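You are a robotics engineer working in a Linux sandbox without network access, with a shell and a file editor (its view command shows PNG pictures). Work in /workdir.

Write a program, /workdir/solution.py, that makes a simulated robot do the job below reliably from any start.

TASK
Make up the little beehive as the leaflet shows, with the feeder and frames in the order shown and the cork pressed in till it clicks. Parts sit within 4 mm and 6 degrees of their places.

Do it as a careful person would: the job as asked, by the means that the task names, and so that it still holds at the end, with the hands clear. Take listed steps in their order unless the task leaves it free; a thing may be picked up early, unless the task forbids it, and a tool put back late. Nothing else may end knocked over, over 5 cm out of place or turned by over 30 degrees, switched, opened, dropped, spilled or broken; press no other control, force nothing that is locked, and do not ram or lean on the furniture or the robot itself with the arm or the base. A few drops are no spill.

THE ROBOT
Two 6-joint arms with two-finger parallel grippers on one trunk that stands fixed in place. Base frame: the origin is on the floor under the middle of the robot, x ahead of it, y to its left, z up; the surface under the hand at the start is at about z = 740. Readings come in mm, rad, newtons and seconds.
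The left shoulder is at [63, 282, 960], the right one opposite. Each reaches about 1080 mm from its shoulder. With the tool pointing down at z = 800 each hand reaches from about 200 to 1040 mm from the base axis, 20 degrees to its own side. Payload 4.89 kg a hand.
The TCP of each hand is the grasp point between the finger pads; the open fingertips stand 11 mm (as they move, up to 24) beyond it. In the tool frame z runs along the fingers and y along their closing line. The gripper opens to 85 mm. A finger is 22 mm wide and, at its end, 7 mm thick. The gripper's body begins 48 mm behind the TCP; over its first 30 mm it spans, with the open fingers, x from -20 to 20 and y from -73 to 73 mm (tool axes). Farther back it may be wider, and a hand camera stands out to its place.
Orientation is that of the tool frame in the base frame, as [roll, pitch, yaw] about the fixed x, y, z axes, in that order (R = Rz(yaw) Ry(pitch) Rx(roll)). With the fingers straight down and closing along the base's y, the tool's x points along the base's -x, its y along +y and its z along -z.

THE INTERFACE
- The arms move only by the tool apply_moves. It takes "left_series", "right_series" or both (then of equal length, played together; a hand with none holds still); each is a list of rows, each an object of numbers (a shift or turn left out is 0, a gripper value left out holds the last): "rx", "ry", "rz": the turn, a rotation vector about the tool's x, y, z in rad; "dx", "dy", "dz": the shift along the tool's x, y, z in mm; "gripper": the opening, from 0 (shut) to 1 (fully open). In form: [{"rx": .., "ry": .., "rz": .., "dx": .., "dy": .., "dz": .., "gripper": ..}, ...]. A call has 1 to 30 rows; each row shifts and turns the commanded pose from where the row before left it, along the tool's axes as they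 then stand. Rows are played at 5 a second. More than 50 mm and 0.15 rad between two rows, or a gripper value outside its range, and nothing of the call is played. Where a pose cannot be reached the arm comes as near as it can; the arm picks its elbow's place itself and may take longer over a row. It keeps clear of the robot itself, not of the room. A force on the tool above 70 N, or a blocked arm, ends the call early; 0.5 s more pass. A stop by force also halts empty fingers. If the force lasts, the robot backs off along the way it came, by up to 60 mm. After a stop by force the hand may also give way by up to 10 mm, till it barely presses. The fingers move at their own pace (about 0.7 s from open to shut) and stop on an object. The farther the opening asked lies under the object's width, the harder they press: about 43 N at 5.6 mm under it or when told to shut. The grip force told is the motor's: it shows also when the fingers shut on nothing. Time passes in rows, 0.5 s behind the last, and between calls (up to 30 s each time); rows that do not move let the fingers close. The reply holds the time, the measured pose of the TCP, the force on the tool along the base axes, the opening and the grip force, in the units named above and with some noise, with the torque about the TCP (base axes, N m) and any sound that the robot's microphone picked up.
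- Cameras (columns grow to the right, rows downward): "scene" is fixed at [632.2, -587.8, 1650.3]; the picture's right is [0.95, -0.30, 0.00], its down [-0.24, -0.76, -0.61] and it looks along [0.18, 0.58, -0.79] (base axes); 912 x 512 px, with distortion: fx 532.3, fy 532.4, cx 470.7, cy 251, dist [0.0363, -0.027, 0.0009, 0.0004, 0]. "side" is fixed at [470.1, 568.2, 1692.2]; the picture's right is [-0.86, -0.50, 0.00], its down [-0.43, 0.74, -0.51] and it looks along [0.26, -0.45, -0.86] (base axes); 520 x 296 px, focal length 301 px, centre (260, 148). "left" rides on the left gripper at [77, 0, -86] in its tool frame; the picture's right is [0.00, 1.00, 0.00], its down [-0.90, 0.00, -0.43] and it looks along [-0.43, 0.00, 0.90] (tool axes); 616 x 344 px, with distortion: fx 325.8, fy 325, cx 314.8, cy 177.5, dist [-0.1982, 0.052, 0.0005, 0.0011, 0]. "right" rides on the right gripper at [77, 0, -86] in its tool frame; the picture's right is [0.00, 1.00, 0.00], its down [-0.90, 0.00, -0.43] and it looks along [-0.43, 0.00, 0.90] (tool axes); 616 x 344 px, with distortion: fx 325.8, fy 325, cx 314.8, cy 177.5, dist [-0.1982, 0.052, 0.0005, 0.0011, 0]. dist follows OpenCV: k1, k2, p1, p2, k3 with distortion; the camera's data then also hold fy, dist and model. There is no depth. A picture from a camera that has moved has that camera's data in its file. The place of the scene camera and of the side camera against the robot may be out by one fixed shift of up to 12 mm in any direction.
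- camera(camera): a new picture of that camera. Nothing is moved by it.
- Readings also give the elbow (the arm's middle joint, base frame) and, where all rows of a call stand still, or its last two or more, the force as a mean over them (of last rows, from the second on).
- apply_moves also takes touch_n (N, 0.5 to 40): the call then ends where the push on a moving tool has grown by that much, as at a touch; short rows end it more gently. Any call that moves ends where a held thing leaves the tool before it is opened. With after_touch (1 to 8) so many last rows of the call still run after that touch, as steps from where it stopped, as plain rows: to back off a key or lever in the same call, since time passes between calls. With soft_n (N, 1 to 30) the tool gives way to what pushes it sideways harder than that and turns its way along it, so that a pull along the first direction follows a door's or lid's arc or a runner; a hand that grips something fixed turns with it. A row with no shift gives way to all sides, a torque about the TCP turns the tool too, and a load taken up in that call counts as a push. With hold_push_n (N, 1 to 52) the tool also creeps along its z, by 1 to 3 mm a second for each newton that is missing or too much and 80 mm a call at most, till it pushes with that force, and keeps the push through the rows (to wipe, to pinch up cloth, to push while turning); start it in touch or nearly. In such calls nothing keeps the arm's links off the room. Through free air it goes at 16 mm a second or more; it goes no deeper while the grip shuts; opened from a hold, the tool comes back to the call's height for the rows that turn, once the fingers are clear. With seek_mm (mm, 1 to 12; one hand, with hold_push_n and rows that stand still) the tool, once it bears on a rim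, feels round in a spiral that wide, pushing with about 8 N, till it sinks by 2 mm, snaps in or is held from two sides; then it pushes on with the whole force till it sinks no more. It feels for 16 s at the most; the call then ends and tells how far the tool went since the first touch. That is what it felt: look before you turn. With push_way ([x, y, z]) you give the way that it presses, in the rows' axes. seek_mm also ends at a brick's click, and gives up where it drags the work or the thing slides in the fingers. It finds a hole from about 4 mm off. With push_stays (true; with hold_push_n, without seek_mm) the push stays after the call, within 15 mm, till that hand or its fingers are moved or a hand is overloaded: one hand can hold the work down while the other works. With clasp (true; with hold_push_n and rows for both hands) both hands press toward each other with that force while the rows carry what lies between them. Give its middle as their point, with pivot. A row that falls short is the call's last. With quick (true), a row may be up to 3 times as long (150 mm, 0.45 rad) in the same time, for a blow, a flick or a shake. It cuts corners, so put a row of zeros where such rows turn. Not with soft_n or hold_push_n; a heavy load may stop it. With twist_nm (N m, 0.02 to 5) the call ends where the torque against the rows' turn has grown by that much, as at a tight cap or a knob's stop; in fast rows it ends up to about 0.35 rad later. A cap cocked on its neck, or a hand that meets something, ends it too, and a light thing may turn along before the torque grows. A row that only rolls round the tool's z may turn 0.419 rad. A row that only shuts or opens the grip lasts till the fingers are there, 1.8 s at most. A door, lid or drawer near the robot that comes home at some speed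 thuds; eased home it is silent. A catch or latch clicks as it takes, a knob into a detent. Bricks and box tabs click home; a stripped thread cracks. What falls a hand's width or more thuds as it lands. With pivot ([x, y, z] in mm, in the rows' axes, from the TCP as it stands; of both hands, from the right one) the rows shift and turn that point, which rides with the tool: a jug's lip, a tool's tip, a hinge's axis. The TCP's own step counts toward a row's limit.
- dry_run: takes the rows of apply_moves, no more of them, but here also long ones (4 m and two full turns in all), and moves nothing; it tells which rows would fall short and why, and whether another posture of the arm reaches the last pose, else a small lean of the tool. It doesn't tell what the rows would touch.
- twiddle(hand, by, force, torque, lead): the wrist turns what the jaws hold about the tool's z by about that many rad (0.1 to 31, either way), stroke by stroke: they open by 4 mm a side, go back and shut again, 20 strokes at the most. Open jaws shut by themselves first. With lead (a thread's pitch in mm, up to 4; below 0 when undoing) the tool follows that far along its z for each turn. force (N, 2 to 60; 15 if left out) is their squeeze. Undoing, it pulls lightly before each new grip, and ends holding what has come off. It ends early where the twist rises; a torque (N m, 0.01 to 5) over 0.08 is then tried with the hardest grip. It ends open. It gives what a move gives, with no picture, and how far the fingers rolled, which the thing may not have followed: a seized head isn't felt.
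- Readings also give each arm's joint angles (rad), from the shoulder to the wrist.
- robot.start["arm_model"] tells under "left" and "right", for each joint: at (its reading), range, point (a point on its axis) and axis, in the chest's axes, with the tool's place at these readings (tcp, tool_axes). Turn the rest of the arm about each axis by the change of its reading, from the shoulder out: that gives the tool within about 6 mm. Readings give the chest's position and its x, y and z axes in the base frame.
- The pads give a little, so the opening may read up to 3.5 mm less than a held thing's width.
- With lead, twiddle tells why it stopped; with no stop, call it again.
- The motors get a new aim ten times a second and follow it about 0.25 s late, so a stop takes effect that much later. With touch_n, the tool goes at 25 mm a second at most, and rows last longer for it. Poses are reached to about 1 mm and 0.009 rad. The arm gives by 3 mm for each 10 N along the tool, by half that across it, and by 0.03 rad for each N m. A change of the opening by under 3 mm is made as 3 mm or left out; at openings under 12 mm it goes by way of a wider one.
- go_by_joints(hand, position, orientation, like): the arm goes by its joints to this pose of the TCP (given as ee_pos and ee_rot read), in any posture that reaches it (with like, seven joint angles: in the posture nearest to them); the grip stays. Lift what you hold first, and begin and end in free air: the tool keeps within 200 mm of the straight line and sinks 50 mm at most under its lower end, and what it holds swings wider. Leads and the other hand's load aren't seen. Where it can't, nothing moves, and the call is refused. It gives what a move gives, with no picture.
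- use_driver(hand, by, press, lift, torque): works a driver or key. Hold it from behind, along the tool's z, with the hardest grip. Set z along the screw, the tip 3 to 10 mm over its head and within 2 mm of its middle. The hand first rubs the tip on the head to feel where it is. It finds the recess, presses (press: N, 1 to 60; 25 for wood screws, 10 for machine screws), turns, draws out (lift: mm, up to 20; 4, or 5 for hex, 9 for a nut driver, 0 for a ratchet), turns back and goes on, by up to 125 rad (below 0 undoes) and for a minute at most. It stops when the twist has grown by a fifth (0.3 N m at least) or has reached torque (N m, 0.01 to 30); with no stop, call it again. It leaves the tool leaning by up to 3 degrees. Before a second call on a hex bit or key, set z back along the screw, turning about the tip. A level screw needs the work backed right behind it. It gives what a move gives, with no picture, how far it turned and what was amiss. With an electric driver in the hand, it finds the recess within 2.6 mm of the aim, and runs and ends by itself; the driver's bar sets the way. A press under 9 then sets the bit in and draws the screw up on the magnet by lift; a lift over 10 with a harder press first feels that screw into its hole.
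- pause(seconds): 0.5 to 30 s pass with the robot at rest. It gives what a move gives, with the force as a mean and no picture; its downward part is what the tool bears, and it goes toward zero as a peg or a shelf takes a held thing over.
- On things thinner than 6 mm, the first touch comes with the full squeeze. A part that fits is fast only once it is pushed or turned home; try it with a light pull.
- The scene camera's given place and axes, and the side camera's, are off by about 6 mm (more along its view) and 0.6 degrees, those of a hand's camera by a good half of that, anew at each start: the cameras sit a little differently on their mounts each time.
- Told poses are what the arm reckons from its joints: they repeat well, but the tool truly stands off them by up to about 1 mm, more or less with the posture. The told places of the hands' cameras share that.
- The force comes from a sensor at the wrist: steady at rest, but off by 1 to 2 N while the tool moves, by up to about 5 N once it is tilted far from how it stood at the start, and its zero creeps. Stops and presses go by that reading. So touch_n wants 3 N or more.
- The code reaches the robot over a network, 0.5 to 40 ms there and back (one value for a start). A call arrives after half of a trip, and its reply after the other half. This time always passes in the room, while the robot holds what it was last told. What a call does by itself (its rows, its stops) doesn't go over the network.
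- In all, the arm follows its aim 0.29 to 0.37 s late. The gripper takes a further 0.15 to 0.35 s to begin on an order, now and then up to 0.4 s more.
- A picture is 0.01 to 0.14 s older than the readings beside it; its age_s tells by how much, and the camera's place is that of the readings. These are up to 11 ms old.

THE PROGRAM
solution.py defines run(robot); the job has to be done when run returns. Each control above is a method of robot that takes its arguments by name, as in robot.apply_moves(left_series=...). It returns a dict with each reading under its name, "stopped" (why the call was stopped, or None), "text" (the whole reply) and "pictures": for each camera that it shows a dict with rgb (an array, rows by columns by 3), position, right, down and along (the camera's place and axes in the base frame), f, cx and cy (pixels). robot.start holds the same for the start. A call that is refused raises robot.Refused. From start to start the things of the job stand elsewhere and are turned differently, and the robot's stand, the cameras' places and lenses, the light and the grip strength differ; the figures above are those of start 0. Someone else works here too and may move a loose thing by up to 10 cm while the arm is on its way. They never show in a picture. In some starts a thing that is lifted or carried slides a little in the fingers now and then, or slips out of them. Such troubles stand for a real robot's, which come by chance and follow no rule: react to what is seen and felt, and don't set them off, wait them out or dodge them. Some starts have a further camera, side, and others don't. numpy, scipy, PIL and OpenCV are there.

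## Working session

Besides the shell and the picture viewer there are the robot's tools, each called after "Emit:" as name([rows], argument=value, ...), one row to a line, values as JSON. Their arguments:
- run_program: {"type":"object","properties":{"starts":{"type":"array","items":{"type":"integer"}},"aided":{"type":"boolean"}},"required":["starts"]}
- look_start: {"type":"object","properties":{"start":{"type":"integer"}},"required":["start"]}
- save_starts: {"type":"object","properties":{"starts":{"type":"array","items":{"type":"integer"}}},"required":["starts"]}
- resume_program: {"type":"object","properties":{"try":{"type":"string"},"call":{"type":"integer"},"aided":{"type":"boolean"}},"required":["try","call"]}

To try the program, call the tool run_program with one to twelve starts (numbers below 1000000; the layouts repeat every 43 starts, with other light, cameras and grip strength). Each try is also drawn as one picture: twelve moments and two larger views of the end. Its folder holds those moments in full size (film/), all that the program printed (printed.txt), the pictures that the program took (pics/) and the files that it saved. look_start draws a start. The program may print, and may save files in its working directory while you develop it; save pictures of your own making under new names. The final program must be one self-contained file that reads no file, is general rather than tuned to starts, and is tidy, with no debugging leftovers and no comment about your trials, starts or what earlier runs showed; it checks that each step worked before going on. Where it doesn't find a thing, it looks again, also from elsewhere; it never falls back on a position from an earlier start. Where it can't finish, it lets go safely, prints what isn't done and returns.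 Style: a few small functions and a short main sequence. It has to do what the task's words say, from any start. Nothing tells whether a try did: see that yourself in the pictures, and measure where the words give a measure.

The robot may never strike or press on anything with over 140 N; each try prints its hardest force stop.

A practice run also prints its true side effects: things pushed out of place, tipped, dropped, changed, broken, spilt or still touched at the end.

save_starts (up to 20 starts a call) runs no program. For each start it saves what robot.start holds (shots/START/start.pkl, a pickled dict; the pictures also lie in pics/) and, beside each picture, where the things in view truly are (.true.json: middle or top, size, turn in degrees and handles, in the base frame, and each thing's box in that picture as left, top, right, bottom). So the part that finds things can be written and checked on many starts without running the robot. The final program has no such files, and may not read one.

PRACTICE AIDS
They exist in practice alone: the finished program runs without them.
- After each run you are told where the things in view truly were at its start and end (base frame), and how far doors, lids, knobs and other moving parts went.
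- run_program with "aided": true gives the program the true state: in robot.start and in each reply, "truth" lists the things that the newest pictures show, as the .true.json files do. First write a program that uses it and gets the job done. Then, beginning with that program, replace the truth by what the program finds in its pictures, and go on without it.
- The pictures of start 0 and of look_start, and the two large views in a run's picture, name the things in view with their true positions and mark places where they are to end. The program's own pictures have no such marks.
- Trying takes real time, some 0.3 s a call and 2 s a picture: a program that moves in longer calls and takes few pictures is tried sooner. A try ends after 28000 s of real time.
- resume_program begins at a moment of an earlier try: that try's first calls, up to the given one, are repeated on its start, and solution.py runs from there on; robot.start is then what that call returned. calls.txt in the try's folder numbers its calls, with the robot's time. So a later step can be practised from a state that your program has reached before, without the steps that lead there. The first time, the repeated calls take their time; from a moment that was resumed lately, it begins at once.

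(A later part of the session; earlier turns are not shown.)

```bash
cd /workdir && cat src/d_arm.py src/e_see.py src/f_fit.py
```

```text
# ---------------------------------------------------------------- the arms

SIDE = {"left": 1, "right": -1}
DOWN = pose(ry=180)
PADS = pose((0, 0, 15))
CAMERA, SIGHT = np.array([77.0, 0.0, -86.0]), np.array([-0.24, 0, 0.97])
UPPER_ARM, FOREARM = 425.0, 392.0


def arm_base(hand):
    return np.array([60.0, 420.0 * SIDE[hand], 960.0])


def fingertip(opening):
    """How far the fingertips stand beyond the TCP."""
    return np.sqrt(57.15 ** 2 - (opening / 2 - 5.2) ** 2) - 32.7


@lru_cache(maxsize=None)
def gripper(opening):
    h, tip = opening / 2, fingertip(opening)
    knee = -70 - 0.2 * opening
    links = [(h + 2, tip - 38), (h + 16, tip - 38), (h + 32, tip - 46), (69, knee + 3), (66, knee - 8), (6, -80)]
    return Shape(black=[
        *mirror(1, box(11, (h, h + 7.5), (tip - 38, tip)), box(7.5, (h + 7.5, h + 14), (tip - 38, tip - 6.5)),
                along_x(18, links)),
        box(20, 40, (-100, -48)), disc(39, (-170, -98), 8), box((-56, -30), 18, (-122, -82)),
        box((38, 99), 17, (-126, -88))])


class Posture:
    """The arm's stand for a tool pose: its spare reach, wrist roll and link places."""

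    def __init__(self, hand, T):
        base, z = arm_base(hand), T[:3, 2]
        hub = T[:3, 3] - 242 * z
        away = hub - base
        self.bearing = heading(away) + SIDE[hand] * np.degrees(np.arcsin(min(1, 134 / norm(away[:2]))))
        self.ahead = np.array([np.cos(np.radians(self.bearing)), np.sin(np.radians(self.bearing)), 0])
        across = np.array([-self.ahead[1], self.ahead[0], 0])
        out = unit(np.cross(z, across))
        wrist = hub - 100 * out
        end = wrist + 134 * SIDE[hand] * across
        stretch = norm(end - base)
        self.spare = UPPER_ARM + FOREARM - stretch
        self.roll = heading([-T[:3, 0] @ out, T[:3, 1] @ out])
        self.fine = self.spare > 4 and stretch > 230 and abs(self.roll) < 169 and abs(z @ across) < 0.9
        self.strain = max(0, abs(self.roll) - 140) / 15 + max(0, abs(z @ across) - 0.7) * 15
        line = (end - base) / stretch
        along = min(UPPER_ARM, (stretch ** 2 + UPPER_ARM ** 2 - FOREARM ** 2) / (2 * stretch))
        elbow = base + along * line + np.sqrt(UPPER_ARM ** 2 - along ** 2) * np.cross(line, across)
        self.links = np.vstack([np.linspace(hub + 60 * z, hub - 25 * z, 3), np.linspace(hub, wrist - 25 * out, 4),
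                                np.linspace(wrist, end, 4), np.linspace(end, elbow, 10)])


def tool_pose(p, yaw, z=-UP):
    return shifted(swing(-UP, z) @ pose(rz=yaw) @ DOWN, p)


def rest_pose(hand):
    return tool_pose((380, 540 * SIDE[hand], 1120), 0)


def view_pose(target, distance, bearing, slant):
    """The tool pose from which the hand's camera sees the target, clear of the fingers."""
    line, T = apply(pose(ry=-slant, rz=bearing), -UP), tool_pose((0, 0, 0), bearing)
    T = swing(apply(T, unit(SIGHT)), line) @ T
    return shifted(T, target - distance * line - apply(T, CAMERA))


def tool_yaw(hand, T):
    """The tool's yaw, in the turn that the wrist's roll allows."""
    posture = Posture(hand, T)
    near = posture.bearing - posture.roll
    yaw = heading((inv(swing(-UP, T[:3, 2])) @ T @ DOWN)[:2, 0])
    return near + (yaw - near + 180) % 360 - 180


def between(hand, A, B, step=32, about=(0, 0, 0)):
    """The poses that lead smoothly from A to B, one a row. The tool's point about goes straight."""
    a, b, p, q = tool_yaw(hand, A), tool_yaw(hand, B), apply(A, about), apply(B, about)
    turn = abs(b - a) + angle(A[:3, 2], B[:3, 2])
    count = int(max((norm(q - p) + np.radians(turn) * norm(about)) / step, turn / min(5.5, step / 3))) + 1
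    shares = np.arange(1, count + 1) / count
    shares -= 0.4 * np.sin(2 * np.pi * shares) / (2 * np.pi)
    return [tool_pose((1 - t) * p + t * q, (1 - t) * a + t * b, unit((1 - t) * A[:3, 2] + t * B[:3, 2])) @ pose(np.negative(about))
            for t in shares]


def through(hand, stops, step=32, load=None):
    about = apply(inv(load.hold), load.shape.middle) if load else (0, 0, 0)
    return [T for A, B in zip(stops, stops[1:]) for T in between(hand, A, B, step, about)]


# ---------------------------------------------------------------- pictures

# Each colour as log red and log blue over green, how far these stray, and its range of log green.
COLOURS = {"pine": (0.18, -0.32, 0.05, 4.95, 6), "steel": (0.08, -0.12, 0.12, 4, 6), "red": (0.78, -0.26, 0.15, 4, 6),
           "green": (-0.33, -0.22, 0.12, 4, 6), "white": (0.05, -0.07, 0.06, 4.9, 6), "grey": (0.05, -0.07, 0.06, 4.6, 6),
           "brown": (0.32, -0.3, 0.07, 4.3, 4.9), "yellow": (0.15, -0.6, 0.08, 4.9, 6), "cork": (0.27, -0.38, 0.04, 4.85, 6),
           "brood": (0.25, -0.3, 0.1, 3.7, 4.4), "honey": (0.23, -0.62, 0.12, 4.6, 6)}


def tint(shades):
    return shades - shades[..., 1:2]


def likeness(shades, colour, doubt):
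    """From 0 to 1: how much these log colours look like the named one."""
    red, blue, stray, dark, bright = COLOURS[colour]
    off = np.sum((tint(shades) - np.float32([red, 0, blue])) ** 2, -1) / (stray ** 2 + doubt ** 2)
    return np.exp(-0.5 * (off + ((shades[..., 1] - shades[..., 1].clip(dark, bright)) / 0.2) ** 2))


def clearness(contrast):
    return np.clip((contrast - 0.05) / 0.15, 0, 1) * (0.6 + np.minimum(contrast, 0.4))


def sample(image, pixels):
    pixels = pixels.astype(np.float32)
    return cv2.remap(image, pixels[..., 0], pixels[..., 1], cv2.INTER_LINEAR, borderValue=0)


class Thing:
    """A part or an obstacle, and where it is believed to be. While it is held, hold is the tool's pose in its frame."""

    def __init__(self, name, shape, T=None):
        self.name, self.shape, self.pose = name, shape, T
        self.leeway, self.hold, self.failed = LEVEL, None, []

    @property
    def middle(self):
        return apply(self.pose, self.shape.middle)

    @property
    def pivot(self):
        """The frame in which the thing's leeway is given: at its middle, or between the pads with z downward."""
        if self.hold is None:
            return pose(self.middle)
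        pads = self.pose @ self.hold @ PADS
        return pads @ pose(ry=heading(-pads[2, 2::-2]))

    def nudge(self, x):
        self.pose = self.pivot @ twist(x) @ inv(self.pivot) @ self.pose

    def hides(self, eye, points):
        rays, to = unit(points - eye), self.middle - eye
        near = (to @ to - np.maximum(rays @ to, 0) ** 2) < self.shape.radius ** 2
        if near.any():
            back = inv(self.pose)
            near[near] = self.shape.hides(apply(back, eye), apply(back, points[near]))
        return near


class Lens:
    """What has been learnt about a hand camera: its error on the mount and its colour cast."""

    def __init__(self):
        self.mount, self.leeway, self.cast, self.doubt = np.eye(4), MOUNT, np.zeros(3, np.float32), 0.07

    @property
    def learnt(self):
        return self.doubt < 0.07

    def nudge(self, x):
        self.mount = self.mount @ twist(x)


class View:
    """One picture of a hand camera, with the fingers masked out."""

    def __init__(self, picture, lens, tool, opening):
        self.lens, self.tool, self.told = lens, tool, np.eye(4)
        axes = np.array([picture["right"], picture["down"], picture["along"]]).T
        self.told[:3, :3], self.told[:3, 3] = Rotation.from_matrix(axes).as_matrix(), picture["position"]
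        self.focal = np.array([picture["f"], picture.get("fy", picture["f"])])
        self.centre = np.array([picture["cx"], picture["cy"]]) - 0.5
        self.distortion = picture.get("dist", np.zeros(5))
        self.image = np.log(cv2.GaussianBlur(picture["rgb"].astype(np.float32), (0, 0), 0.6) + 25)
        fingers = np.zeros(self.image.shape[:2], np.uint8)
        for solid in gripper(round(opening)).solids["black"][:6]:
            cv2.fillConvexPoly(fingers, cv2.convexHull(self.project(apply(tool, solid)).astype(np.int32)), 1)
        self.free = 1 - cv2.dilate(fingers, np.ones((9, 9))).astype(np.float32)

    @property
    def pose(self):
        return self.told @ self.lens.mount

    def project(self, points):
        q = apply(inv(self.pose), points)
        x, y = (q[..., i] / np.maximum(q[..., 2], 1) for i in (0, 1))
        k1, k2, p1, p2, k3 = self.distortion
        r = np.minimum(x * x + y * y, 3)
        bulge = 1 + r * (k1 + r * (k2 + r * k3))
        return self.centre + self.focal * np.stack([x * bulge + 2 * p1 * x * y + p2 * (r + 2 * x * x),
                                                    y * bulge + 2 * p2 * x * y + p1 * (r + 2 * y * y)], -1)

    def shows(self, points, others):
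        """The indices of the points that lie in the picture and behind none of the other things."""
        seen = np.flatnonzero(sample(self.free, self.project(points)[None])[0] > 0.99) if len(points) else []
        for other in others:
            if len(seen):
                seen = seen[~other.hides(self.pose[:3, 3], points[seen])]
        return seen

    def without(self, things):
        """The same picture with the edges of these things masked out."""
        bare, lines = copy(self), np.zeros_like(self.free)
        for thing in things:
            points = self.edges(thing, [other for other in things if other is not thing])[:, 0]
            columns, rows = self.project(apply(thing.pose, points)).round().astype(int).T
            lines[rows, columns] = 1
        bare.free = self.free * (1 - cv2.dilate(lines, np.ones((5, 5))))
        return bare

    def edges(self, thing, others):
        edges = thing.shape.seen_edges(apply(inv(thing.pose), self.pose[:3, 3]))
        return edges[self.shows(apply(thing.pose, edges[:, 0]), others)]

    def skin(self, thing, others):
        """The log colours that the picture has on the thing, and the colours due there."""
        points, colours = thing.shape.seen_skin(apply(inv(thing.pose), self.pose[:3, 3]), thing.pose[2, :3])
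        points = apply(thing.pose, points)
        seen = self.shows(points, others)
        if not len(seen):
            return np.zeros((0, 3)), colours[:0]
        return sample(self.image, self.project(points[seen])[None])[0] - self.lens.cast, colours[seen]


class Edges:
    """A thing's edge points in one view, with the picture's contrast along their normals."""

    def __init__(self, view, thing, others, reach):
        edges = view.edges(thing, others)
        self.view, self.thing, self.reach, self.count = view, thing, reach, len(edges)
        if not self.count:
            return
        points = apply(thing.pose, edges[:, 0])
        pixels = view.project(points)
        along = unit(view.project(apply(thing.pose, edges[:, 0] + edges[:, 1])) - pixels)
        normal = along[:, ::-1] * (1, -1)
        self.steps = np.arange(-reach - 1, reach + 1.1, 0.5)
        line = pixels[:, None] + normal[:, None] * self.steps[:, None]
        light = np.exp(sum(sample(view.image, line + k * along[:, None]) for k in (-1.5, 0, 1.5)) / 3)
        free, brightest = sample(view.free, line) > 0.99, cv2.dilate(light, np.ones((1, 11)))[:, 2:-2]
        self.contrast = 1.2 * norm((light[:, 4:] - light[:, :-4]) / brightest, axis=2) * (free[:, 4:] & free[:, :-4])
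        self.steps = self.steps[2:-2]
        pull = np.stack([np.sum(normal * (view.project(points + 0.1 * e) - pixels), 1) for e in np.eye(3)], 1) / 0.1
        self.by_thing = self.rates(thing.pivot, points, pull)
        self.by_mount = -self.rates(view.pose, points, pull)

    @staticmethod
    def rates(frame, points, pull):
        """How many pixels each edge point moves for a twist in the frame."""
        pull = pull @ frame[:3, :3]
        return np.c_[pull, np.cross(apply(inv(frame), points), pull)]

    def peaks(self):
        """How far off each point the likeliest edge lies, and how clear that edge is."""
        a, b, c = self.contrast[:, :-2], self.contrast[:, 1:-1], self.contrast[:, 2:]
        offsets = self.steps[1:-1] + 0.25 * np.clip((a - c) / (a - 2 * b + c - 1e-6), -1, 1)
        clear = clearness(b) * (b >= a) * (b > c) * (a * c > 0)
        best = np.arange(self.count), (clear * np.exp(-(offsets / self.reach) ** 2)).argmax(1)
        return offsets[best], clear[best]


# ---------------------------------------------------------------- fitting models to pictures

def leeway(shift, height, tilt, turn):
    """How far a pose may be off, as the spread of a twist."""
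    return np.r_[shift, shift, height, np.radians([tilt, tilt, turn])]


LEVEL = leeway(12, 0.02, 0.01, 6)
SNUG = leeway(2, 0.02, 0.01, 1)
LOOSE = leeway(10, 6, 5, 6)
MOUNT = leeway(3, 4, 0.5, 0.5)
FIRM = np.r_[0.15, 0.6, 0.05, np.radians([0.05, 0.05, 0.6])]
SLID = np.r_[0.3, 0.6, 4, np.radians([1.5, 4, 1.5])]
ASKEW = np.r_[3, 1.5, 4, np.radians([3, 6, 3])]


def edges_of(things, views, scene, reach):
    found = (Edges(view, thing, [other for other in scene if other is not thing], reach)
             for thing in things for view in views)
    return [edges for edges in found if edges.count]


def adjust(things, views, scene, reaches, lenses=()):
    """Moves the things, and the given cameras on their mounts, till the models' edges lie on the pictures'."""
    unknowns = [*things, *lenses]
    spread = np.concatenate([u.leeway for u in unknowns])
    moved = np.concatenate([np.zeros(6) for _ in things] + [untwist(lens.mount) for lens in lenses])
    for reach in reaches:
        rates, offsets, clear = [np.zeros((0, len(spread)))], [[]], [[]]
        for edges in edges_of(things, views, scene, reach):
            rates.append(np.hstack([edges.by_thing * (u is edges.thing) + edges.by_mount * (u is edges.view.lens)
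                                    for u in unknowns]))
            for column, values in zip((offsets, clear), edges.peaks()):
                column.append(values)
        rates, offsets, clear = map(np.concatenate, (rates, offsets, clear))
        step = np.zeros(len(spread))
        for _ in range(5):
            weighted = rates.T * clear / (1 + (3 * (offsets - rates @ step) / reach) ** 2)
            step = np.linalg.solve(weighted @ rates + np.diag(4 / spread ** 2), weighted @ offsets - 4 * moved / spread ** 2)
        moved += step
        for unknown, x in zip(unknowns, step.reshape(-1, 6)):
            unknown.nudge(x)


def lock_on(thing, views, scene, reach=14):
    """Moves the thing, within its leeway, to where most of its edges meet edges of the pictures."""
    found = edges_of([thing], views, scene, reach)
    if not found:
        return
    every = sum(edges.count for edges in found) // 700 + 1
    rates = np.vstack([edges.by_thing for edges in found])[::every]
    clear = clearness(np.vstack([edges.contrast for edges in found])[::every])
    clear = np.pad(np.maximum(clear - clear.mean(1, keepdims=True), 0), ((0, 0), (1, 1)))
    best, chance = np.zeros((1, 6)), np.random.default_rng(0)
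    for share in (1, 0.5, 0.3, 0.15, 0.08):
        trials = np.vstack([best, best[chance.integers(len(best), size=1200)]
                            + share * thing.leeway * chance.normal(size=(1200, 6))])
        cells = (2 * (rates @ trials.T + reach) + 1.5).clip(0, clear.shape[1] - 1).astype(int)
        scores = np.take_along_axis(clear, cells, 1).mean(0) - 0.002 * np.sum((trials / thing.leeway) ** 2, 1)
        best = trials[np.argsort(-scores)[:int(8 + 40 * share)]]
    thing.nudge(best[0])


def agreement(thing, views, scene):
    """From 0 to 1: how well the pictures bear out the thing's edges and colours; and how many edge points they bear out."""
    hits, likes = [np.zeros(8)], [np.zeros(2)]
    for edges in edges_of([thing], views, scene, 3):
        offsets, clear = edges.peaks()
        hits.append(clear * np.exp(-(offsets / 1.3) ** 2))
        shades, colours = edges.view.skin(thing, [other for other in scene if other is not thing])
        likes += [likeness(shades[colours == c], c, edges.view.lens.doubt) for c in set(colours)]
    shaded = 1 if thing.hold is not None else 0.3 * (thing.name == "hive")
    return np.sqrt(np.concatenate(hits).mean() * max(np.concatenate(likes).mean(), shaded)), np.concatenate(hits).sum()


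class Maps:
    """The pictures laid onto level planes: how edges run there and which colours show."""
    CELL = 4.0

    def __init__(self, views, low, high):
        self.views, self.layers = views, {}
        self.grid = np.mgrid[low[0]:high[0]:self.CELL, low[1]:high[1]:self.CELL].transpose(1, 2, 0)

    def layer(self, height, colour):
        if (height, colour) not in self.layers:
            total, weight = 0, 0.3
            for view in self.views:
                pixels = view.project(np.dstack([self.grid, np.full(self.grid.shape[:2], height)]))
                shades = cv2.GaussianBlur(sample(view.image, pixels), (3, 3), 0.6) - view.lens.cast
                seen = cv2.erode(np.floor(sample(view.free, pixels)), np.ones((5, 5)))
                dx, dy = np.gradient(shades, axis=(0, 1))
                run = np.stack([dx * dx - dy * dy, 2 * dx * dy]).sum(3) / (np.sum(dx * dx + dy * dy, 2) + 0.02)
                total = total + seen * np.stack([*run, likeness(shades, colour, view.lens.doubt)])
                weight = weight + seen
            self.layers[height, colour] = [cv2.GaussianBlur(m, (3, 3), 0.7) for m in total / weight]
        return self.layers[height, colour]

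    def search(self, shape, stance, turns, count):
        """The likeliest poses of a shape that stands so, but anywhere and turned by any of these."""
        eye = apply(inv(stance), 1e4 * UP)
        edges, (skin, colours) = shape.seen_edges(eye), shape.seen_skin(eye, stance[2, :3])
        colour = max(set(colours), key=list(colours).count)
        points, runs = apply(stance, edges[:, 0]), edges[:, 1] @ stance[:3, :3].T
        levels = np.where(abs(runs[:, 2]) < 0.1, points[:, 2].round(), np.nan)
        heights = sorted(set(levels[levels > 0]), key=lambda h: -np.sum(levels == h))[:3]
        pick = np.flatnonzero(np.isin(levels, heights))
        pick = pick[::len(pick) // 70 + 1]
        skin = apply(stance, skin[colours == colour][::len(skin) // 30 + 1])
        pad, size = int(2 * shape.radius / self.CELL), self.grid.shape[:2]
        layers = {h: np.pad(self.layer(h, colour), ((0, 0), (pad, pad), (pad, pad))) for h in heights}

        def shifted_layer(point):
            i, j = (point[:2] / self.CELL).round().astype(int) + pad
            return layers[min(heights, key=lambda h: abs(h - point[2]))][:, i:i + size[0], j:j + size[1]]

        peaks = []
        for turn in turns:
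            R = pose(rz=turn)
            across = 2 * np.radians(turn + 90) + 2 * np.arctan2(runs[pick, 1], runs[pick, 0])
            lined = sum(cv2.addWeighted(m[0], np.cos(a), m[1], np.sin(a), 0)
                        for m, a in zip(map(shifted_layer, apply(R, points[pick])), across)) / len(pick)
            score = lined * sum(shifted_layer(p)[2] for p in apply(R, skin)) / len(skin)
            cells = np.argwhere((score == cv2.dilate(score, np.ones((7, 7)))) & (score > 0.3 * score.max()))
            peaks += [(score[i, j], *self.grid[i, j], turn) for i, j in cells]
        best = []
        for peak in sorted(peaks, reverse=True):
            if len(best) < count and all(np.abs(np.subtract(peak, b)[1:]).max() > 14 for b in best):
                best.append(peak)
        return [pose((x, y, 0), rz=turn) @ stance for _, x, y, turn in best]


@lru_cache(maxsize=None)
def stances(shape):
    """The poses in which a shape rests on the table's origin: upright, on each of its four sides, and upside down."""
    planes = ConvexHull(shape.corners - shape.middle).equations
    sides = [planes[np.argmax(planes[:, axis] * sign / -planes[:, 3]), :3] for axis in (0, 1) for sign in (1, -1)]
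    turned = [T @ pose(-shape.middle) for T in (np.eye(4), *(swing(side, -UP) for side in sides), pose(rx=180))]
    return [shifted(T, (TABLE - lowest(shape, T)) * UP) for T in turned]


def lowest(shape, T):
    return apply(T, shape.corners)[:, 2].min()


def gap(shape, T, things):
    """About how far a shape at this pose keeps from the things."""
    least = 30.0
    for thing in things:
        if norm(apply(T, shape.middle) - thing.middle) < shape.radius + thing.shape.radius + least:
            relative = inv(thing.pose) @ T
            least = thing.shape.nearest(apply(relative, shape.points), least)
            least = shape.nearest(apply(inv(relative), thing.shape.points), least)
    return least


def best_fit(thing, guesses, views, others, spread, reach=14):
    """Fits the thing from each guess, with this leeway. Gives the best agreement and its pose."""
    best, most, trial = (0, None), 0, copy(thing)
    trial.leeway = spread
    for trial.pose in guesses:
        lock_on(trial, views, others, reach)
        adjust([trial], views, others, (min(reach // 3, 8), 3))
        score, support = agreement(trial, views, others)
        if score * support ** 0.2 > most and min(gap(trial.shape, trial.pose, others), lowest(trial.shape, trial.pose) - TABLE) > -4:
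            best, most = (score, trial.pose), score * support ** 0.2
    return best


def likelier(plain, other, margin=0.06):
    """Of two fits the plain one, unless the other is clearly better."""
    return other if other[0] > plain[0] + margin else plain


def resting_fit(thing, guesses, views, others, reach=14):
    """The best fit at a guess's height and tilt, unless a part clearly lies otherwise."""
    level = best_fit(thing, guesses, views, others, LEVEL, reach)
    if thing.shape not in GRASPS or level[0] > 0.8 or not all(view.lens.learnt for view in views):
        return level
    return likelier(level, best_fit(thing, guesses + [level[1]] * (level[1] is not None), views, others, LOOSE, reach))


def turned(shape, T, turn):
    """The pose after a turn about the shape's middle, in the base axes."""
    middle = pose(apply(T, shape.middle))
    return middle @ turn @ inv(middle) @ T


def lookalikes(shape, T):
    """The pose, and the others at its place in which the shape has much the same outline."""
    if shape is CORK:
        tilts = [pose(), pose(rx=180), *(pose(ry=tilt, rz=turn) for tilt in (68, 90) for turn in range(0, 360, 30))]
        return [T, *(shifted(R @ pose(-shape.middle), apply(T, shape.middle)) for R in tilts)]
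    return [T @ pose(shape.middle, rx=turn) @ pose(-shape.middle) for turn in range(0, 360, 90 if shape is BAR else 180)]


def levelled(shape, T):
    """The pose set true into the nearest stance, and onto the table if it is about that low."""
    up = max((stance[2, :3] for stance in stances(shape)), key=lambda up: up @ T[2, :3])
    T = turned(shape, T, swing(T[:3, :3] @ up, UP))
    height = lowest(shape, T) - TABLE
    return shifted(T, -height * UP) if height < 5 else T


def stance_fit(part, views, others):
    """Fits a part anew, also as all that it could be mistaken for: in a true stance, unless it clearly lies crooked."""
    guesses = lookalikes(part.shape, part.pose)
    crooked = best_fit(part, guesses, views, others, LOOSE)
    guesses += lookalikes(part.shape, crooked[1]) if crooked[0] else []
    return likelier(best_fit(part, [levelled(part.shape, T) for T in guesses], views, others, LEVEL), crooked)
```

```bash
cd /workdir && cat src/g_plan.py
```

```text
# ---------------------------------------------------------------- grasps

class Grasp:
    """A pinch on a part. hold is the tool's pose in the part's frame; a rough one only serves to move it aside."""

    def __init__(self, hold, width, play, cost, rough):
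        self.hold, self.width, self.cost, self.rough = hold, width, cost, rough
        self.openings = width + 2 * play, width + play + 2, width + 4

    def at(self, hold):
        """The same pinch after the part has shifted in the fingers."""
        moved = copy(self)
        moved.hold, moved.openings = hold, list(self.openings)
        return moved


def pinches(point, axes, width, play, shifts, leans, rolls=(0,), cost=0, rough=False):
    """Pinches whose fingertips reach down to the point. axes is the tool's turn; shifts along its x have costs."""
    for flip, (shift, dearer), lean, roll in product((0, 180), shifts.items(), leans, rolls):
        back = 11 * abs(np.sin(np.radians(lean))) + (width / 2 + 8) * abs(np.sin(np.radians(roll)))
        hold = (shifted(axes, point) @ pose(rz=flip) @ pose((shift + lean / 14, 0, -back), rx=roll) @ pose(ry=lean)
                @ pose((0, 0, -fingertip(width))))
        yield Grasp(hold, width + round(abs(roll) / 6), play, cost + dearer + (lean / 20) ** 2 + abs(roll) / 3,
                    rough or roll != 0)


def both_ways(*angles):
    return [0, *angles, *(-a for a in angles)]


def rim_pinches(middle, axes, half, width, depth, cost):
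    """Rough pinches on the four edges of a plate, whose half sizes are given along the x and z of axes."""
    for turn in range(0, 360, 90):
        (along, out), side = half[::-1] if turn % 180 else half, axes @ pose(ry=turn)
        shifts = {0: 0, along - 20: 1, 20 - along: 1}
        yield from pinches(middle + (depth - out) * side[:3, 2], side, width, 7, shifts, both_ways(15, 30, 45),
                           cost=cost, rough=True)


def round_pinches(height, width, leans, **more):
    return [g for turn in range(0, 180, 15)
            for g in pinches((0, 0, height), pose(rz=turn) @ DOWN, width, 9, {0: 0}, leans, **more)]


def cork_pinches():
    """Across the head from above or from any side, and from end to end."""
    found = round_pinches(14.5, 32, both_ways(12, 24))
    for lean, depth in product(range(-165, 181, 15), (9, 4)):
        sides = [(pose(rz=turn) @ DOWN, 32, abs(lean) / 15) for turn in range(0, 180, 15)] + [(pose(rx=90), 26, 6)]
        for axes, width, cost in sides:
            axes = axes @ pose(ry=lean)
            found += pinches(CORK.middle + depth * axes[:3, 2], axes, width, 9, {0: 0}, [0], cost=min(cost, 6) + 4 / depth, rough=True)
    return found


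def bar_pinches():
    """From above; and from the other three sides, by which the bar can be turned over its end."""
    found = [*pinches((0, 0, 2.5), DOWN, 14, 8, {40: 0, 62: 1, 0: 3, -40: 3, -62: 4, 84: 4, -84: 5},
                      both_ways(8, 16, 24, 36, 48), both_ways(12, 20, 26))]
    for turn, width in ((90, 16), (180, 14), (270, 16)):
        side = pose(rx=turn) @ DOWN
        found += pinches(BAR.middle + 5 * side[:3, 2], side, width, 8, {40: 0, -40: 0, 70: 1, -70: 1},
                         both_ways(16, 32, 48), both_ways(14, 24), cost=2, rough=True)
    return found


def frame_pinches():
    """By the top bar or another edge; where the frame lies flat, by a lug or through the feeder's window."""
    across, bar = pose(rz=90) @ DOWN, np.array([0, 0, -5])
    found = [*pinches((0, 0, -11), across, 20, 7, {14: 0, 0: 1, -14: 2, 34: 3, -34: 4}, both_ways(10, 20, 30, 40)),
             *rim_pinches((0, 0, -48), across, (60, 48), 20, 18, 5)]
    for roll in both_ways(16, 24, 32, 40, 48)[1:]:
        slant = across @ pose(rx=roll)
        found += pinches(bar + 9 * slant[:3, 2], slant, 22, 7, {0: 0, 30: 1, -30: 1}, both_ways(15, 30),
                         cost=4 + abs(roll) / 6, rough=True)
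    for side in (1, -1):
        flat = pose(ry=-90 * side) @ pose(rz=90)
        found += pinches(bar + (-7.5 * side, 0, 0), flat, 10, 9, {73: 0, -73: 0}, both_ways(12, 24, 36),
                         both_ways(10, 20), rough=True)
        found += pinches(bar + (4 * side, 0, 0), flat, 10, 4, {0: 2, 30: 3, -30: 3}, [0], rough=True)
        found += pinches((5 * side, 0, -60.2), flat, 68, 4, {0: 2, 30: 3, -30: 3}, both_ways(10, 20), rough=True)
    return found


def wall_pinches(x, y, z, width):
    """Rough pinches on the rims of four walls, which stand so far from the middle and span these heights."""
    return [g for turn, out, along in ((0, y, x), (90, x, y), (180, y, x), (270, x, y))
            for g in rim_pinches(apply(pose(rz=turn), (0, out, np.mean(z))), pose(rz=turn), (along - 20, np.ptp(z) / 2), width, 28, 4)]


GRASPS = {
    BAR: bar_pinches(),
    BODY: [*(g for y in (75, -75) for g in pinches((0, y, 83), DOWN, 14, 10, {0: 0}, both_ways(10, 20, 30))),
           *wall_pinches(110, 75, (0, 115), 14)],
    CROWN: [*round_pinches(8, 44, both_ways(12, 24)), *round_pinches(8, 44, (36, -36, 48, -48), rough=True),
            *rim_pinches((0, 0, 10), pose(rx=90), (117, 82), 20, 24, 4)],
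    CORK: cork_pinches(),
    ROOF: [*pinches((0, 0, 67), DOWN, 18, 9, {0: 0}, both_ways(10, 20, 30)),
           *pinches((0, 0, 67), DOWN, 18, 9, {0: 0, 30: 3, -30: 3}, both_ways(15, 30, 45), cost=2, rough=True),
           *wall_pinches(125, 90.5, (0, 34), 6)],
    **dict.fromkeys(FRAMES, frame_pinches())}


@lru_cache(maxsize=None)
def openings(shape, grasp):
    """Those openings of a grasp at which the fingers stand clear of the part itself."""
    itself = [Thing("", shape, np.eye(4))]
    return [w for w in grasp.openings if gap(gripper(w), grasp.hold, itself) > 0.8]


@lru_cache(maxsize=None)
def grasps_for(shape, stance):
    """The grasps with which a shape can be set on the table in the stance of this number, the handiest first."""
    T = stances(shape)[stance]
    return [g for g in sorted(GRASPS[shape], key=lambda g: g.cost) if apply(T @ g.hold, (0, 0, -267))[2] > TABLE + 56
            and lowest(gripper(g.width + 4), T @ g.hold) > TABLE + 0.5 and openings(shape, g)]


# ---------------------------------------------------------------- room and routes

BACK = pose((0, 0, -34))


def room(hand, T, opening, things):
    """How far the gripper and the arm keep from the table and the things; negative also out of reach."""
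    shape = gripper(round(opening))
    if lowest(shape, T) < TABLE or not (posture := Posture(hand, T)).fine:
        return -1
    links = [thing.shape.nearest(apply(inv(thing.pose), posture.links), 90) for thing in things]
    least = min(min([posture.links[:, 2].min() - TABLE, *links]) - 55, lowest(shape, T) - TABLE)
    return min(least, gap(shape, T, things)) if least > 0 else least


def headway(shape, T, things):
    """The straight move, upward if that can be, which brings a shape clear from this pose; None if it is pinned."""
    def clear(way):
        for far in range(8, 170, 8):
            space = gap(shape, shifted(T, far * way), things)
            if space < least:
                return None
            if far > 160 or far > 20 and space > 14 and all(
                    gap(shape, shifted(T, far * way + rise * UP), things) > 4 for rise in range(20, 170, 20)):
                return far * way

    own = [axis * np.sign(axis[2]) for axis in T[:3, :3].T if 0.3 < abs(axis[2]) < 0.99]
    slanted = [apply(pose(ry=slant, rz=turn), UP) for slant in (25, 50, 80) for turn in range(0, 360, 45)]
    least = min(-2.5, max(-5, gap(shape, T, things) - 0.5))
    return next((lift for way in (UP, *own, *slanted) if (lift := clear(way)) is not None), None)


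class Site:
    """A pose where a part is to be taken or left, among the other things."""

    def __init__(self, shape, T, others):
        self.shape, self.pose, self.others, self.costs = shape, T, others, {}

    @cached_property
    def lift(self):
        return headway(self.shape, self.pose, self.others)

    def opening(self, hand, grasp):
        """The opening with which the hand best comes here or leaves, and the room that it then has."""
        T = self.pose @ grasp.hold
        widths = openings(self.shape, grasp) if isinstance(grasp.openings, tuple) else grasp.openings
        options = [(w, min(room(hand, U, w, self.others) for U in (T, T @ BACK))) for w in widths]
        return max(options, key=lambda option: min(option[1], 2) + 0.01 * option[0], default=(0, -1))

    def cost(self, hand, grasp):
        """How awkward the grasp is here; infinite if there is no reach or no room for it."""
        if (hand, grasp) not in self.costs:
            T, cost = self.pose @ grasp.hold, np.inf
            if room(hand, T, grasp.width, self.others) > 0 and self.lift is not None:
                top, space = shifted(T, self.lift), self.opening(hand, grasp)[1]
                if space > 0 and min(room(hand, U, grasp.width, self.others) for U in (top, (T + top) / 2)) > 1:
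                    cost = 4 / (space + 1) + 12 / Posture(hand, top).spare + Posture(hand, T).strain
            self.costs[hand, grasp] = cost
        return self.costs[hand, grasp]


def outline(shape, T):
    return cv2.convexHull(apply(T, shape.corners)[:, :2].astype(np.float32))[:, 0]


def work_area(things):
    """The outline of the table that the parts take up, and of a strip at either side."""
    corners = np.vstack([outline(thing.shape, thing.pose) for thing in things if thing.shape is not LEAFLET])
    return cv2.convexHull(np.float32([*(corners + (0, 120)), *(corners - (0, 120))]))[:, 0]


def spare_sites(shape, stance, area, things):
    """Free places within the area of the table, the roomy ones near the robot first."""
    low = area.min(0) - 200
    free = np.zeros((np.ptp(area, axis=0)[::-1].astype(int) + 400) // 4, np.uint8)
    for corners, value in [(area, 1), *((outline(thing.shape, thing.pose), 0) for thing in things)]:
        cv2.fillConvexPoly(free, ((corners - low) / 4).round().astype(np.int32), value)
    space = 4 * cv2.distanceTransform(free, cv2.DIST_L2, 3).T
    spots = np.mgrid[50:len(space) - 50:6, 50:len(space.T) - 50:6].reshape(2, -1).T
    places = []
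    for turn in range(0, 360, 15):
        cells = spots[:, None] + (apply(pose(rz=turn) @ stance, shape.points[::4])[:, :2] / 4).round().astype(int)
        for (x, y), least in zip(low + 4 * spots, space[cells[..., 0], cells[..., 1]].min(1)):
            if least > 14:
                places.append((x + abs(y) / 2 - 4 * min(least, 50), pose((x, y, 0), rz=turn) @ stance))
    return [Site(shape, T, things) for _, T in sorted(places, key=lambda place: place[0])]


def climb(hand, T, height, inward):
    """Poses from T up by the height, drawn toward the shoulder by so much and as far as the reach demands."""
    poses, way, drawn = [T], unit((arm_base(hand) - T[:3, 3]) * (1, 1, 0)), 0
    for rise in np.linspace(0, height, 5)[1:] if height > 1 else ():
        while drawn < 250 and Posture(hand, shifted(T, rise * UP + drawn * way)).spare < 10:
            drawn += 8
        poses.append(shifted(T, rise * UP + drawn * way))
    return poses[::1 if drawn else 4] + [shifted(poses[-1], inward * way)] * (inward > 0)


def skyline(things):
    """A function that tells how high the table and the things on it reach, near each of some points."""
    def cells(points):
        return tuple((points[:, :2] / 4 + (0, 300)).clip(0, 599).astype(int).T)

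    tops, points = np.full((600, 600), TABLE), np.vstack([apply(thing.pose, thing.shape.points) for thing in things])
    np.maximum.at(tops, cells(points), points[:, 2])
    tops = cv2.dilate(tops, cv2.getStructuringElement(cv2.MORPH_ELLIPSE, (13, 13)))
    return lambda points: tops[cells(points)]


def route(hand, A, B, opening, things, load=None, above=0):
    """The stops on a clear way from A to above B, and those from there down to B.

    An empty hand passes over all parts. A load goes only as high as it must, so that it cannot fall far.
    """
    hanging = np.vstack([gripper(round(opening)).points, *([apply(inv(load.hold), load.shape.points)] if load else [])])
    ceiling = TABLE if load else max(apply(t.pose, t.shape.corners)[:, 2].max() for t in things if t.shape is not LEAFLET)
    tops = skyline([thing for thing in things if thing.shape is not LEAFLET])

    def need(T):
        points = apply(T, hanging)
        return T[2, 3] + 25 + np.max(np.maximum(tops(points), ceiling) - points[:, 2])

    def space(T):
        return min(room(hand, T, opening, things), gap(load.shape, T @ inv(load.hold), things) if load else 30)

    tightest = min(space(A), space(B)) - 0.8
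    for least, (extra, inward) in product((4, 0.5), sorted(product((0, 40, 100, 180), (0, 50, 120, 220)), key=sum)):
        ends = [climb(hand, T, 0, inward)[-1] for T in (A, B)]
        line = [ends[0], *through(hand, ends, 20, load)]
        needs, rows = np.array([need(T) for T in line]) + extra, np.arange(len(line))
        first = np.maximum.accumulate(needs.clip(A[2, 3]))
        last = np.maximum.accumulate(needs.clip(B[2, 3] + above)[::-1])[::-1]
        k = np.argmin(first * rows + last * rows[::-1]) if load else None
        heights = (first[k], last[k]) if load else (max(needs), max(*needs, B[2, 3] + above))
        stair = [shifted(line[k], (h - line[k][2, 3]) * UP) for h in heights] if load else []
        up, down = (climb(hand, T, h - T[2, 3], inward) for T, h in zip((A, B), heights))
        if all(Posture(hand, T).spare > 0 and space(T) > min(least, tightest)
               for T in through(hand, up + stair + down[::-1], 24, load)):
            return up[1:] + stair + down[-1:], down[-2::-1]
    return None


# ---------------------------------------------------------------- choosing the next move

class Job(NamedTuple):
    """One pick and place, or one drag. targets() gives the sites that would do; a final job ends in the hive."""
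    part: Thing
    hand: str
    grasp: Grasp
    source: Site
    targets: Callable
    final: bool
    cost: float

    def has_way(self):
        """Whether the hand can get to the part, and with it to one of the first targets."""
        load, start = copy(self.part), self.source.pose @ self.grasp.hold
        load.pose, load.hold, others = self.source.pose, self.grasp.hold, self.source.others
        return route(self.hand, rest_pose(self.hand), start @ BACK, self.grasp.openings[0], [*others, load]) and any(
            route(self.hand, shifted(start, self.source.lift), shifted(site.pose, site.lift) @ load.hold, self.grasp.width, others, load)
            for site in islice(self.targets(), 4))


def cheapest(jobs):
    return min(filter(None, jobs), key=lambda job: job.cost, default=None)


def presses(part):
    """Ways to bear on the part's upper side with the shut fingertips, near its middle first."""
    points, normals = part.shape.skin.transpose(1, 0, 2)
    points = apply(part.pose, points[normals @ part.pose[2, :3] > 0.7])
    spots = points[np.argsort(norm((points - part.middle)[:, :2], axis=1))][:72:8]
    for lean, spot, bearing, yaw in product((0, 20, 35, 50), spots, range(0, 360, 45), range(0, 360, 90)):
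        T = tool_pose(spot, bearing + yaw, apply(pose(ry=-lean, rz=bearing), -UP)) @ pose((0, 0, -fingertip(0)))
        yield Grasp(inv(part.pose) @ shifted(T, (spot[2] + 4 - lowest(gripper(0), T)) * UP), 0, 0, lean / 20, True)


class Planner:
    """The ways of one part among the other things, toward one of its goals."""

    def __init__(self, part, things, area, goals=()):
        self.part, self.others, self.area = part, [thing for thing in things if thing is not part], area
        self.source, self.goals = self.site(part.pose), [self.site(T) for T in goals]
        self.spares, self.leads_on = lru_cache(None)(self.spares), lru_cache(None)(self.leads_on)

    def site(self, T, *more):
        return Site(self.part.shape, T, [*self.others, *more])

    def spares(self, stance):
        return spare_sites(self.part.shape, stances(self.part.shape)[stance], self.area, self.others)[:1500]

    def picks(self, source, grasps):
        """The ways to take the part at the source, as (cost, hand, grasp), in the order of the grasps."""
        ways = ((grasp.cost + source.cost(hand, grasp) + 3 * self.part.failed.count((hand, grasp)), hand, grasp)
                for grasp in grasps for hand in SIDE)
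        return (way for way in ways if way[0] < np.inf)

    def handiness(self, source, stance=0):
        """The cost of the handiest way to take the part at the source, if it is to be set down in this stance."""
        return min((way[0] for way in islice(self.picks(source, grasps_for(self.part.shape, stance)), 12)), default=np.inf)

    def direct(self, source):
        """The handiest job that takes the part straight to a goal."""
        best, grasps = None, [g for g in grasps_for(self.part.shape, 0) if not g.rough]
        for cost, hand, grasp in self.picks(source, grasps) if upright(source.pose) else ():
            if best and grasp.cost > best.cost - 1:
                break
            order = sorted(self.goals, key=lambda goal: goal.cost(hand, grasp))
            if (cost := cost + order[0].cost(hand, grasp)) < np.inf:
                best = cheapest([best, Job(self.part, hand, grasp, source, order.copy, True, cost)])
        return best

    def aside(self, source, stance, helps=None):
        """A job that sets the part in this stance on a spare place that helps; by default, one that leads on."""
        helps = lru_cache(None)(helps or partial(self.leads_on, stance=stance))
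        ways = islice(self.picks(source, grasps_for(self.part.shape, stance)), 30)
        for cost, hand, grasp in sorted(ways, key=lambda way: way[0])[:8]:
            def targets(hand=hand, grasp=grasp):
                return filter(helps, islice((site for site in self.spares(stance) if site.cost(hand, grasp) < 3), 0, 150, 5))
            job = Job(self.part, hand, grasp, source, targets, False, cost + 4 + 8 * bool(stance))
            if next(targets(), None) and job.has_way():
                return job
        return None

    def leads_on(self, spare, stance):
        """Whether from this spare place there is an easy way to a goal, or to a stance that is nearer to upright."""
        jobs = (self.aside(spare, better) for better in range(1 if stance < 3 else 3)) if stance else [self.direct(spare)]
        return any(job and job.cost < (22 if stance else 8) for job in jobs)

    def drag(self):
        """A job that slides the part over the table to where it can be taken."""
        shape, start = self.part.shape, self.part.pose
        least, slides = min(2, gap(shape, start, self.others) - 1), []
        for far, turn in product((40, 80, 130, 190), range(0, 360, 30)) if lowest(shape, start) < TABLE + 3 else ():
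            sites = [self.site(shifted(start, apply(pose(rz=turn), (d, 0, 0)))) for d in np.linspace(8, far, far // 15)]
            inside = cv2.pointPolygonTest(self.area, apply(sites[-1].pose, shape.middle)[:2].tolist(), True) > 30
            if inside and all(gap(shape, site.pose, self.others) > least for site in sites):
                slides += [sites] * any(self.handiness(sites[-1], stance) < 12 for stance in range(3))
        for cost, hand, grasp in islice(self.picks(self.source, presses(self.part) if slides else ()), 200):
            for sites in slides:
                if all(room(hand, site.pose @ grasp.hold, 0, self.others) > 3 for site in sites):
                    return Job(self.part, hand, grasp, self.source, sites[-1:].copy, False, cost + 24)
        return None

    def best(self):
        """The part's way to a goal; else to a place and a stance from which that way is shorter."""
        if all(goal.lift is None for goal in self.goals):
            return None
        job = self.direct(self.source)
        for stance in range(1 if upright(self.part.pose) else 5):
            if not job or job.cost > (20 if stance else 9):
                job = cheapest([job, self.aside(self.source, stance)])
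        return job if job and job.cost < 28 else cheapest([job, self.drag()])


def next_job(part, goals, things, loose, area):
    """The part's own job, unless that is much easier once another part has been moved out of its way."""
    job = Planner(part, things, area, goals).best()
    near = sorted(loose, key=lambda other: min(norm(other.middle - T[:3, 3]) for T in (part.pose, goals[0])) - other.shape.radius)
    for other in [other for other in near if other is not part][:4] if not job or job.cost > 22 else ():
        planner = Planner(part, [thing for thing in things if thing is not other], area, goals)
        freed = planner.best()
        if freed and (not job or freed.cost < job.cost - 8):
            def away(spare):
                moved, way = Thing("", other.shape, spare.pose), (freed.hand, freed.grasp)
                return all(planner.site(site.pose, moved).cost(*way) < site.cost(*way) + 1
                           for site in (freed.source, next(iter(freed.targets()))))
            mover = Planner(other, things, area)
            for stance in range(1 if upright(other.pose) else 5):
                if clearing := mover.aside(mover.source, stance, away):
                    return clearing
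    return job


def early_job(bulk, things, loose, area):
    """A job that fetches a small part while that is still easy, if the bulk of the grown hive would hem it in."""
    for planner in (Planner(part, things, area) for part in loose if part.shape in (CORK, FEEDER)):
        def later(site):
            return planner.handiness(planner.site(site.pose, bulk))
        if later(planner.source) > planner.handiness(planner.source) + 4:
            if job := planner.aside(planner.source, 0, lambda spare: later(spare) < 3):
                return job
    return None
```

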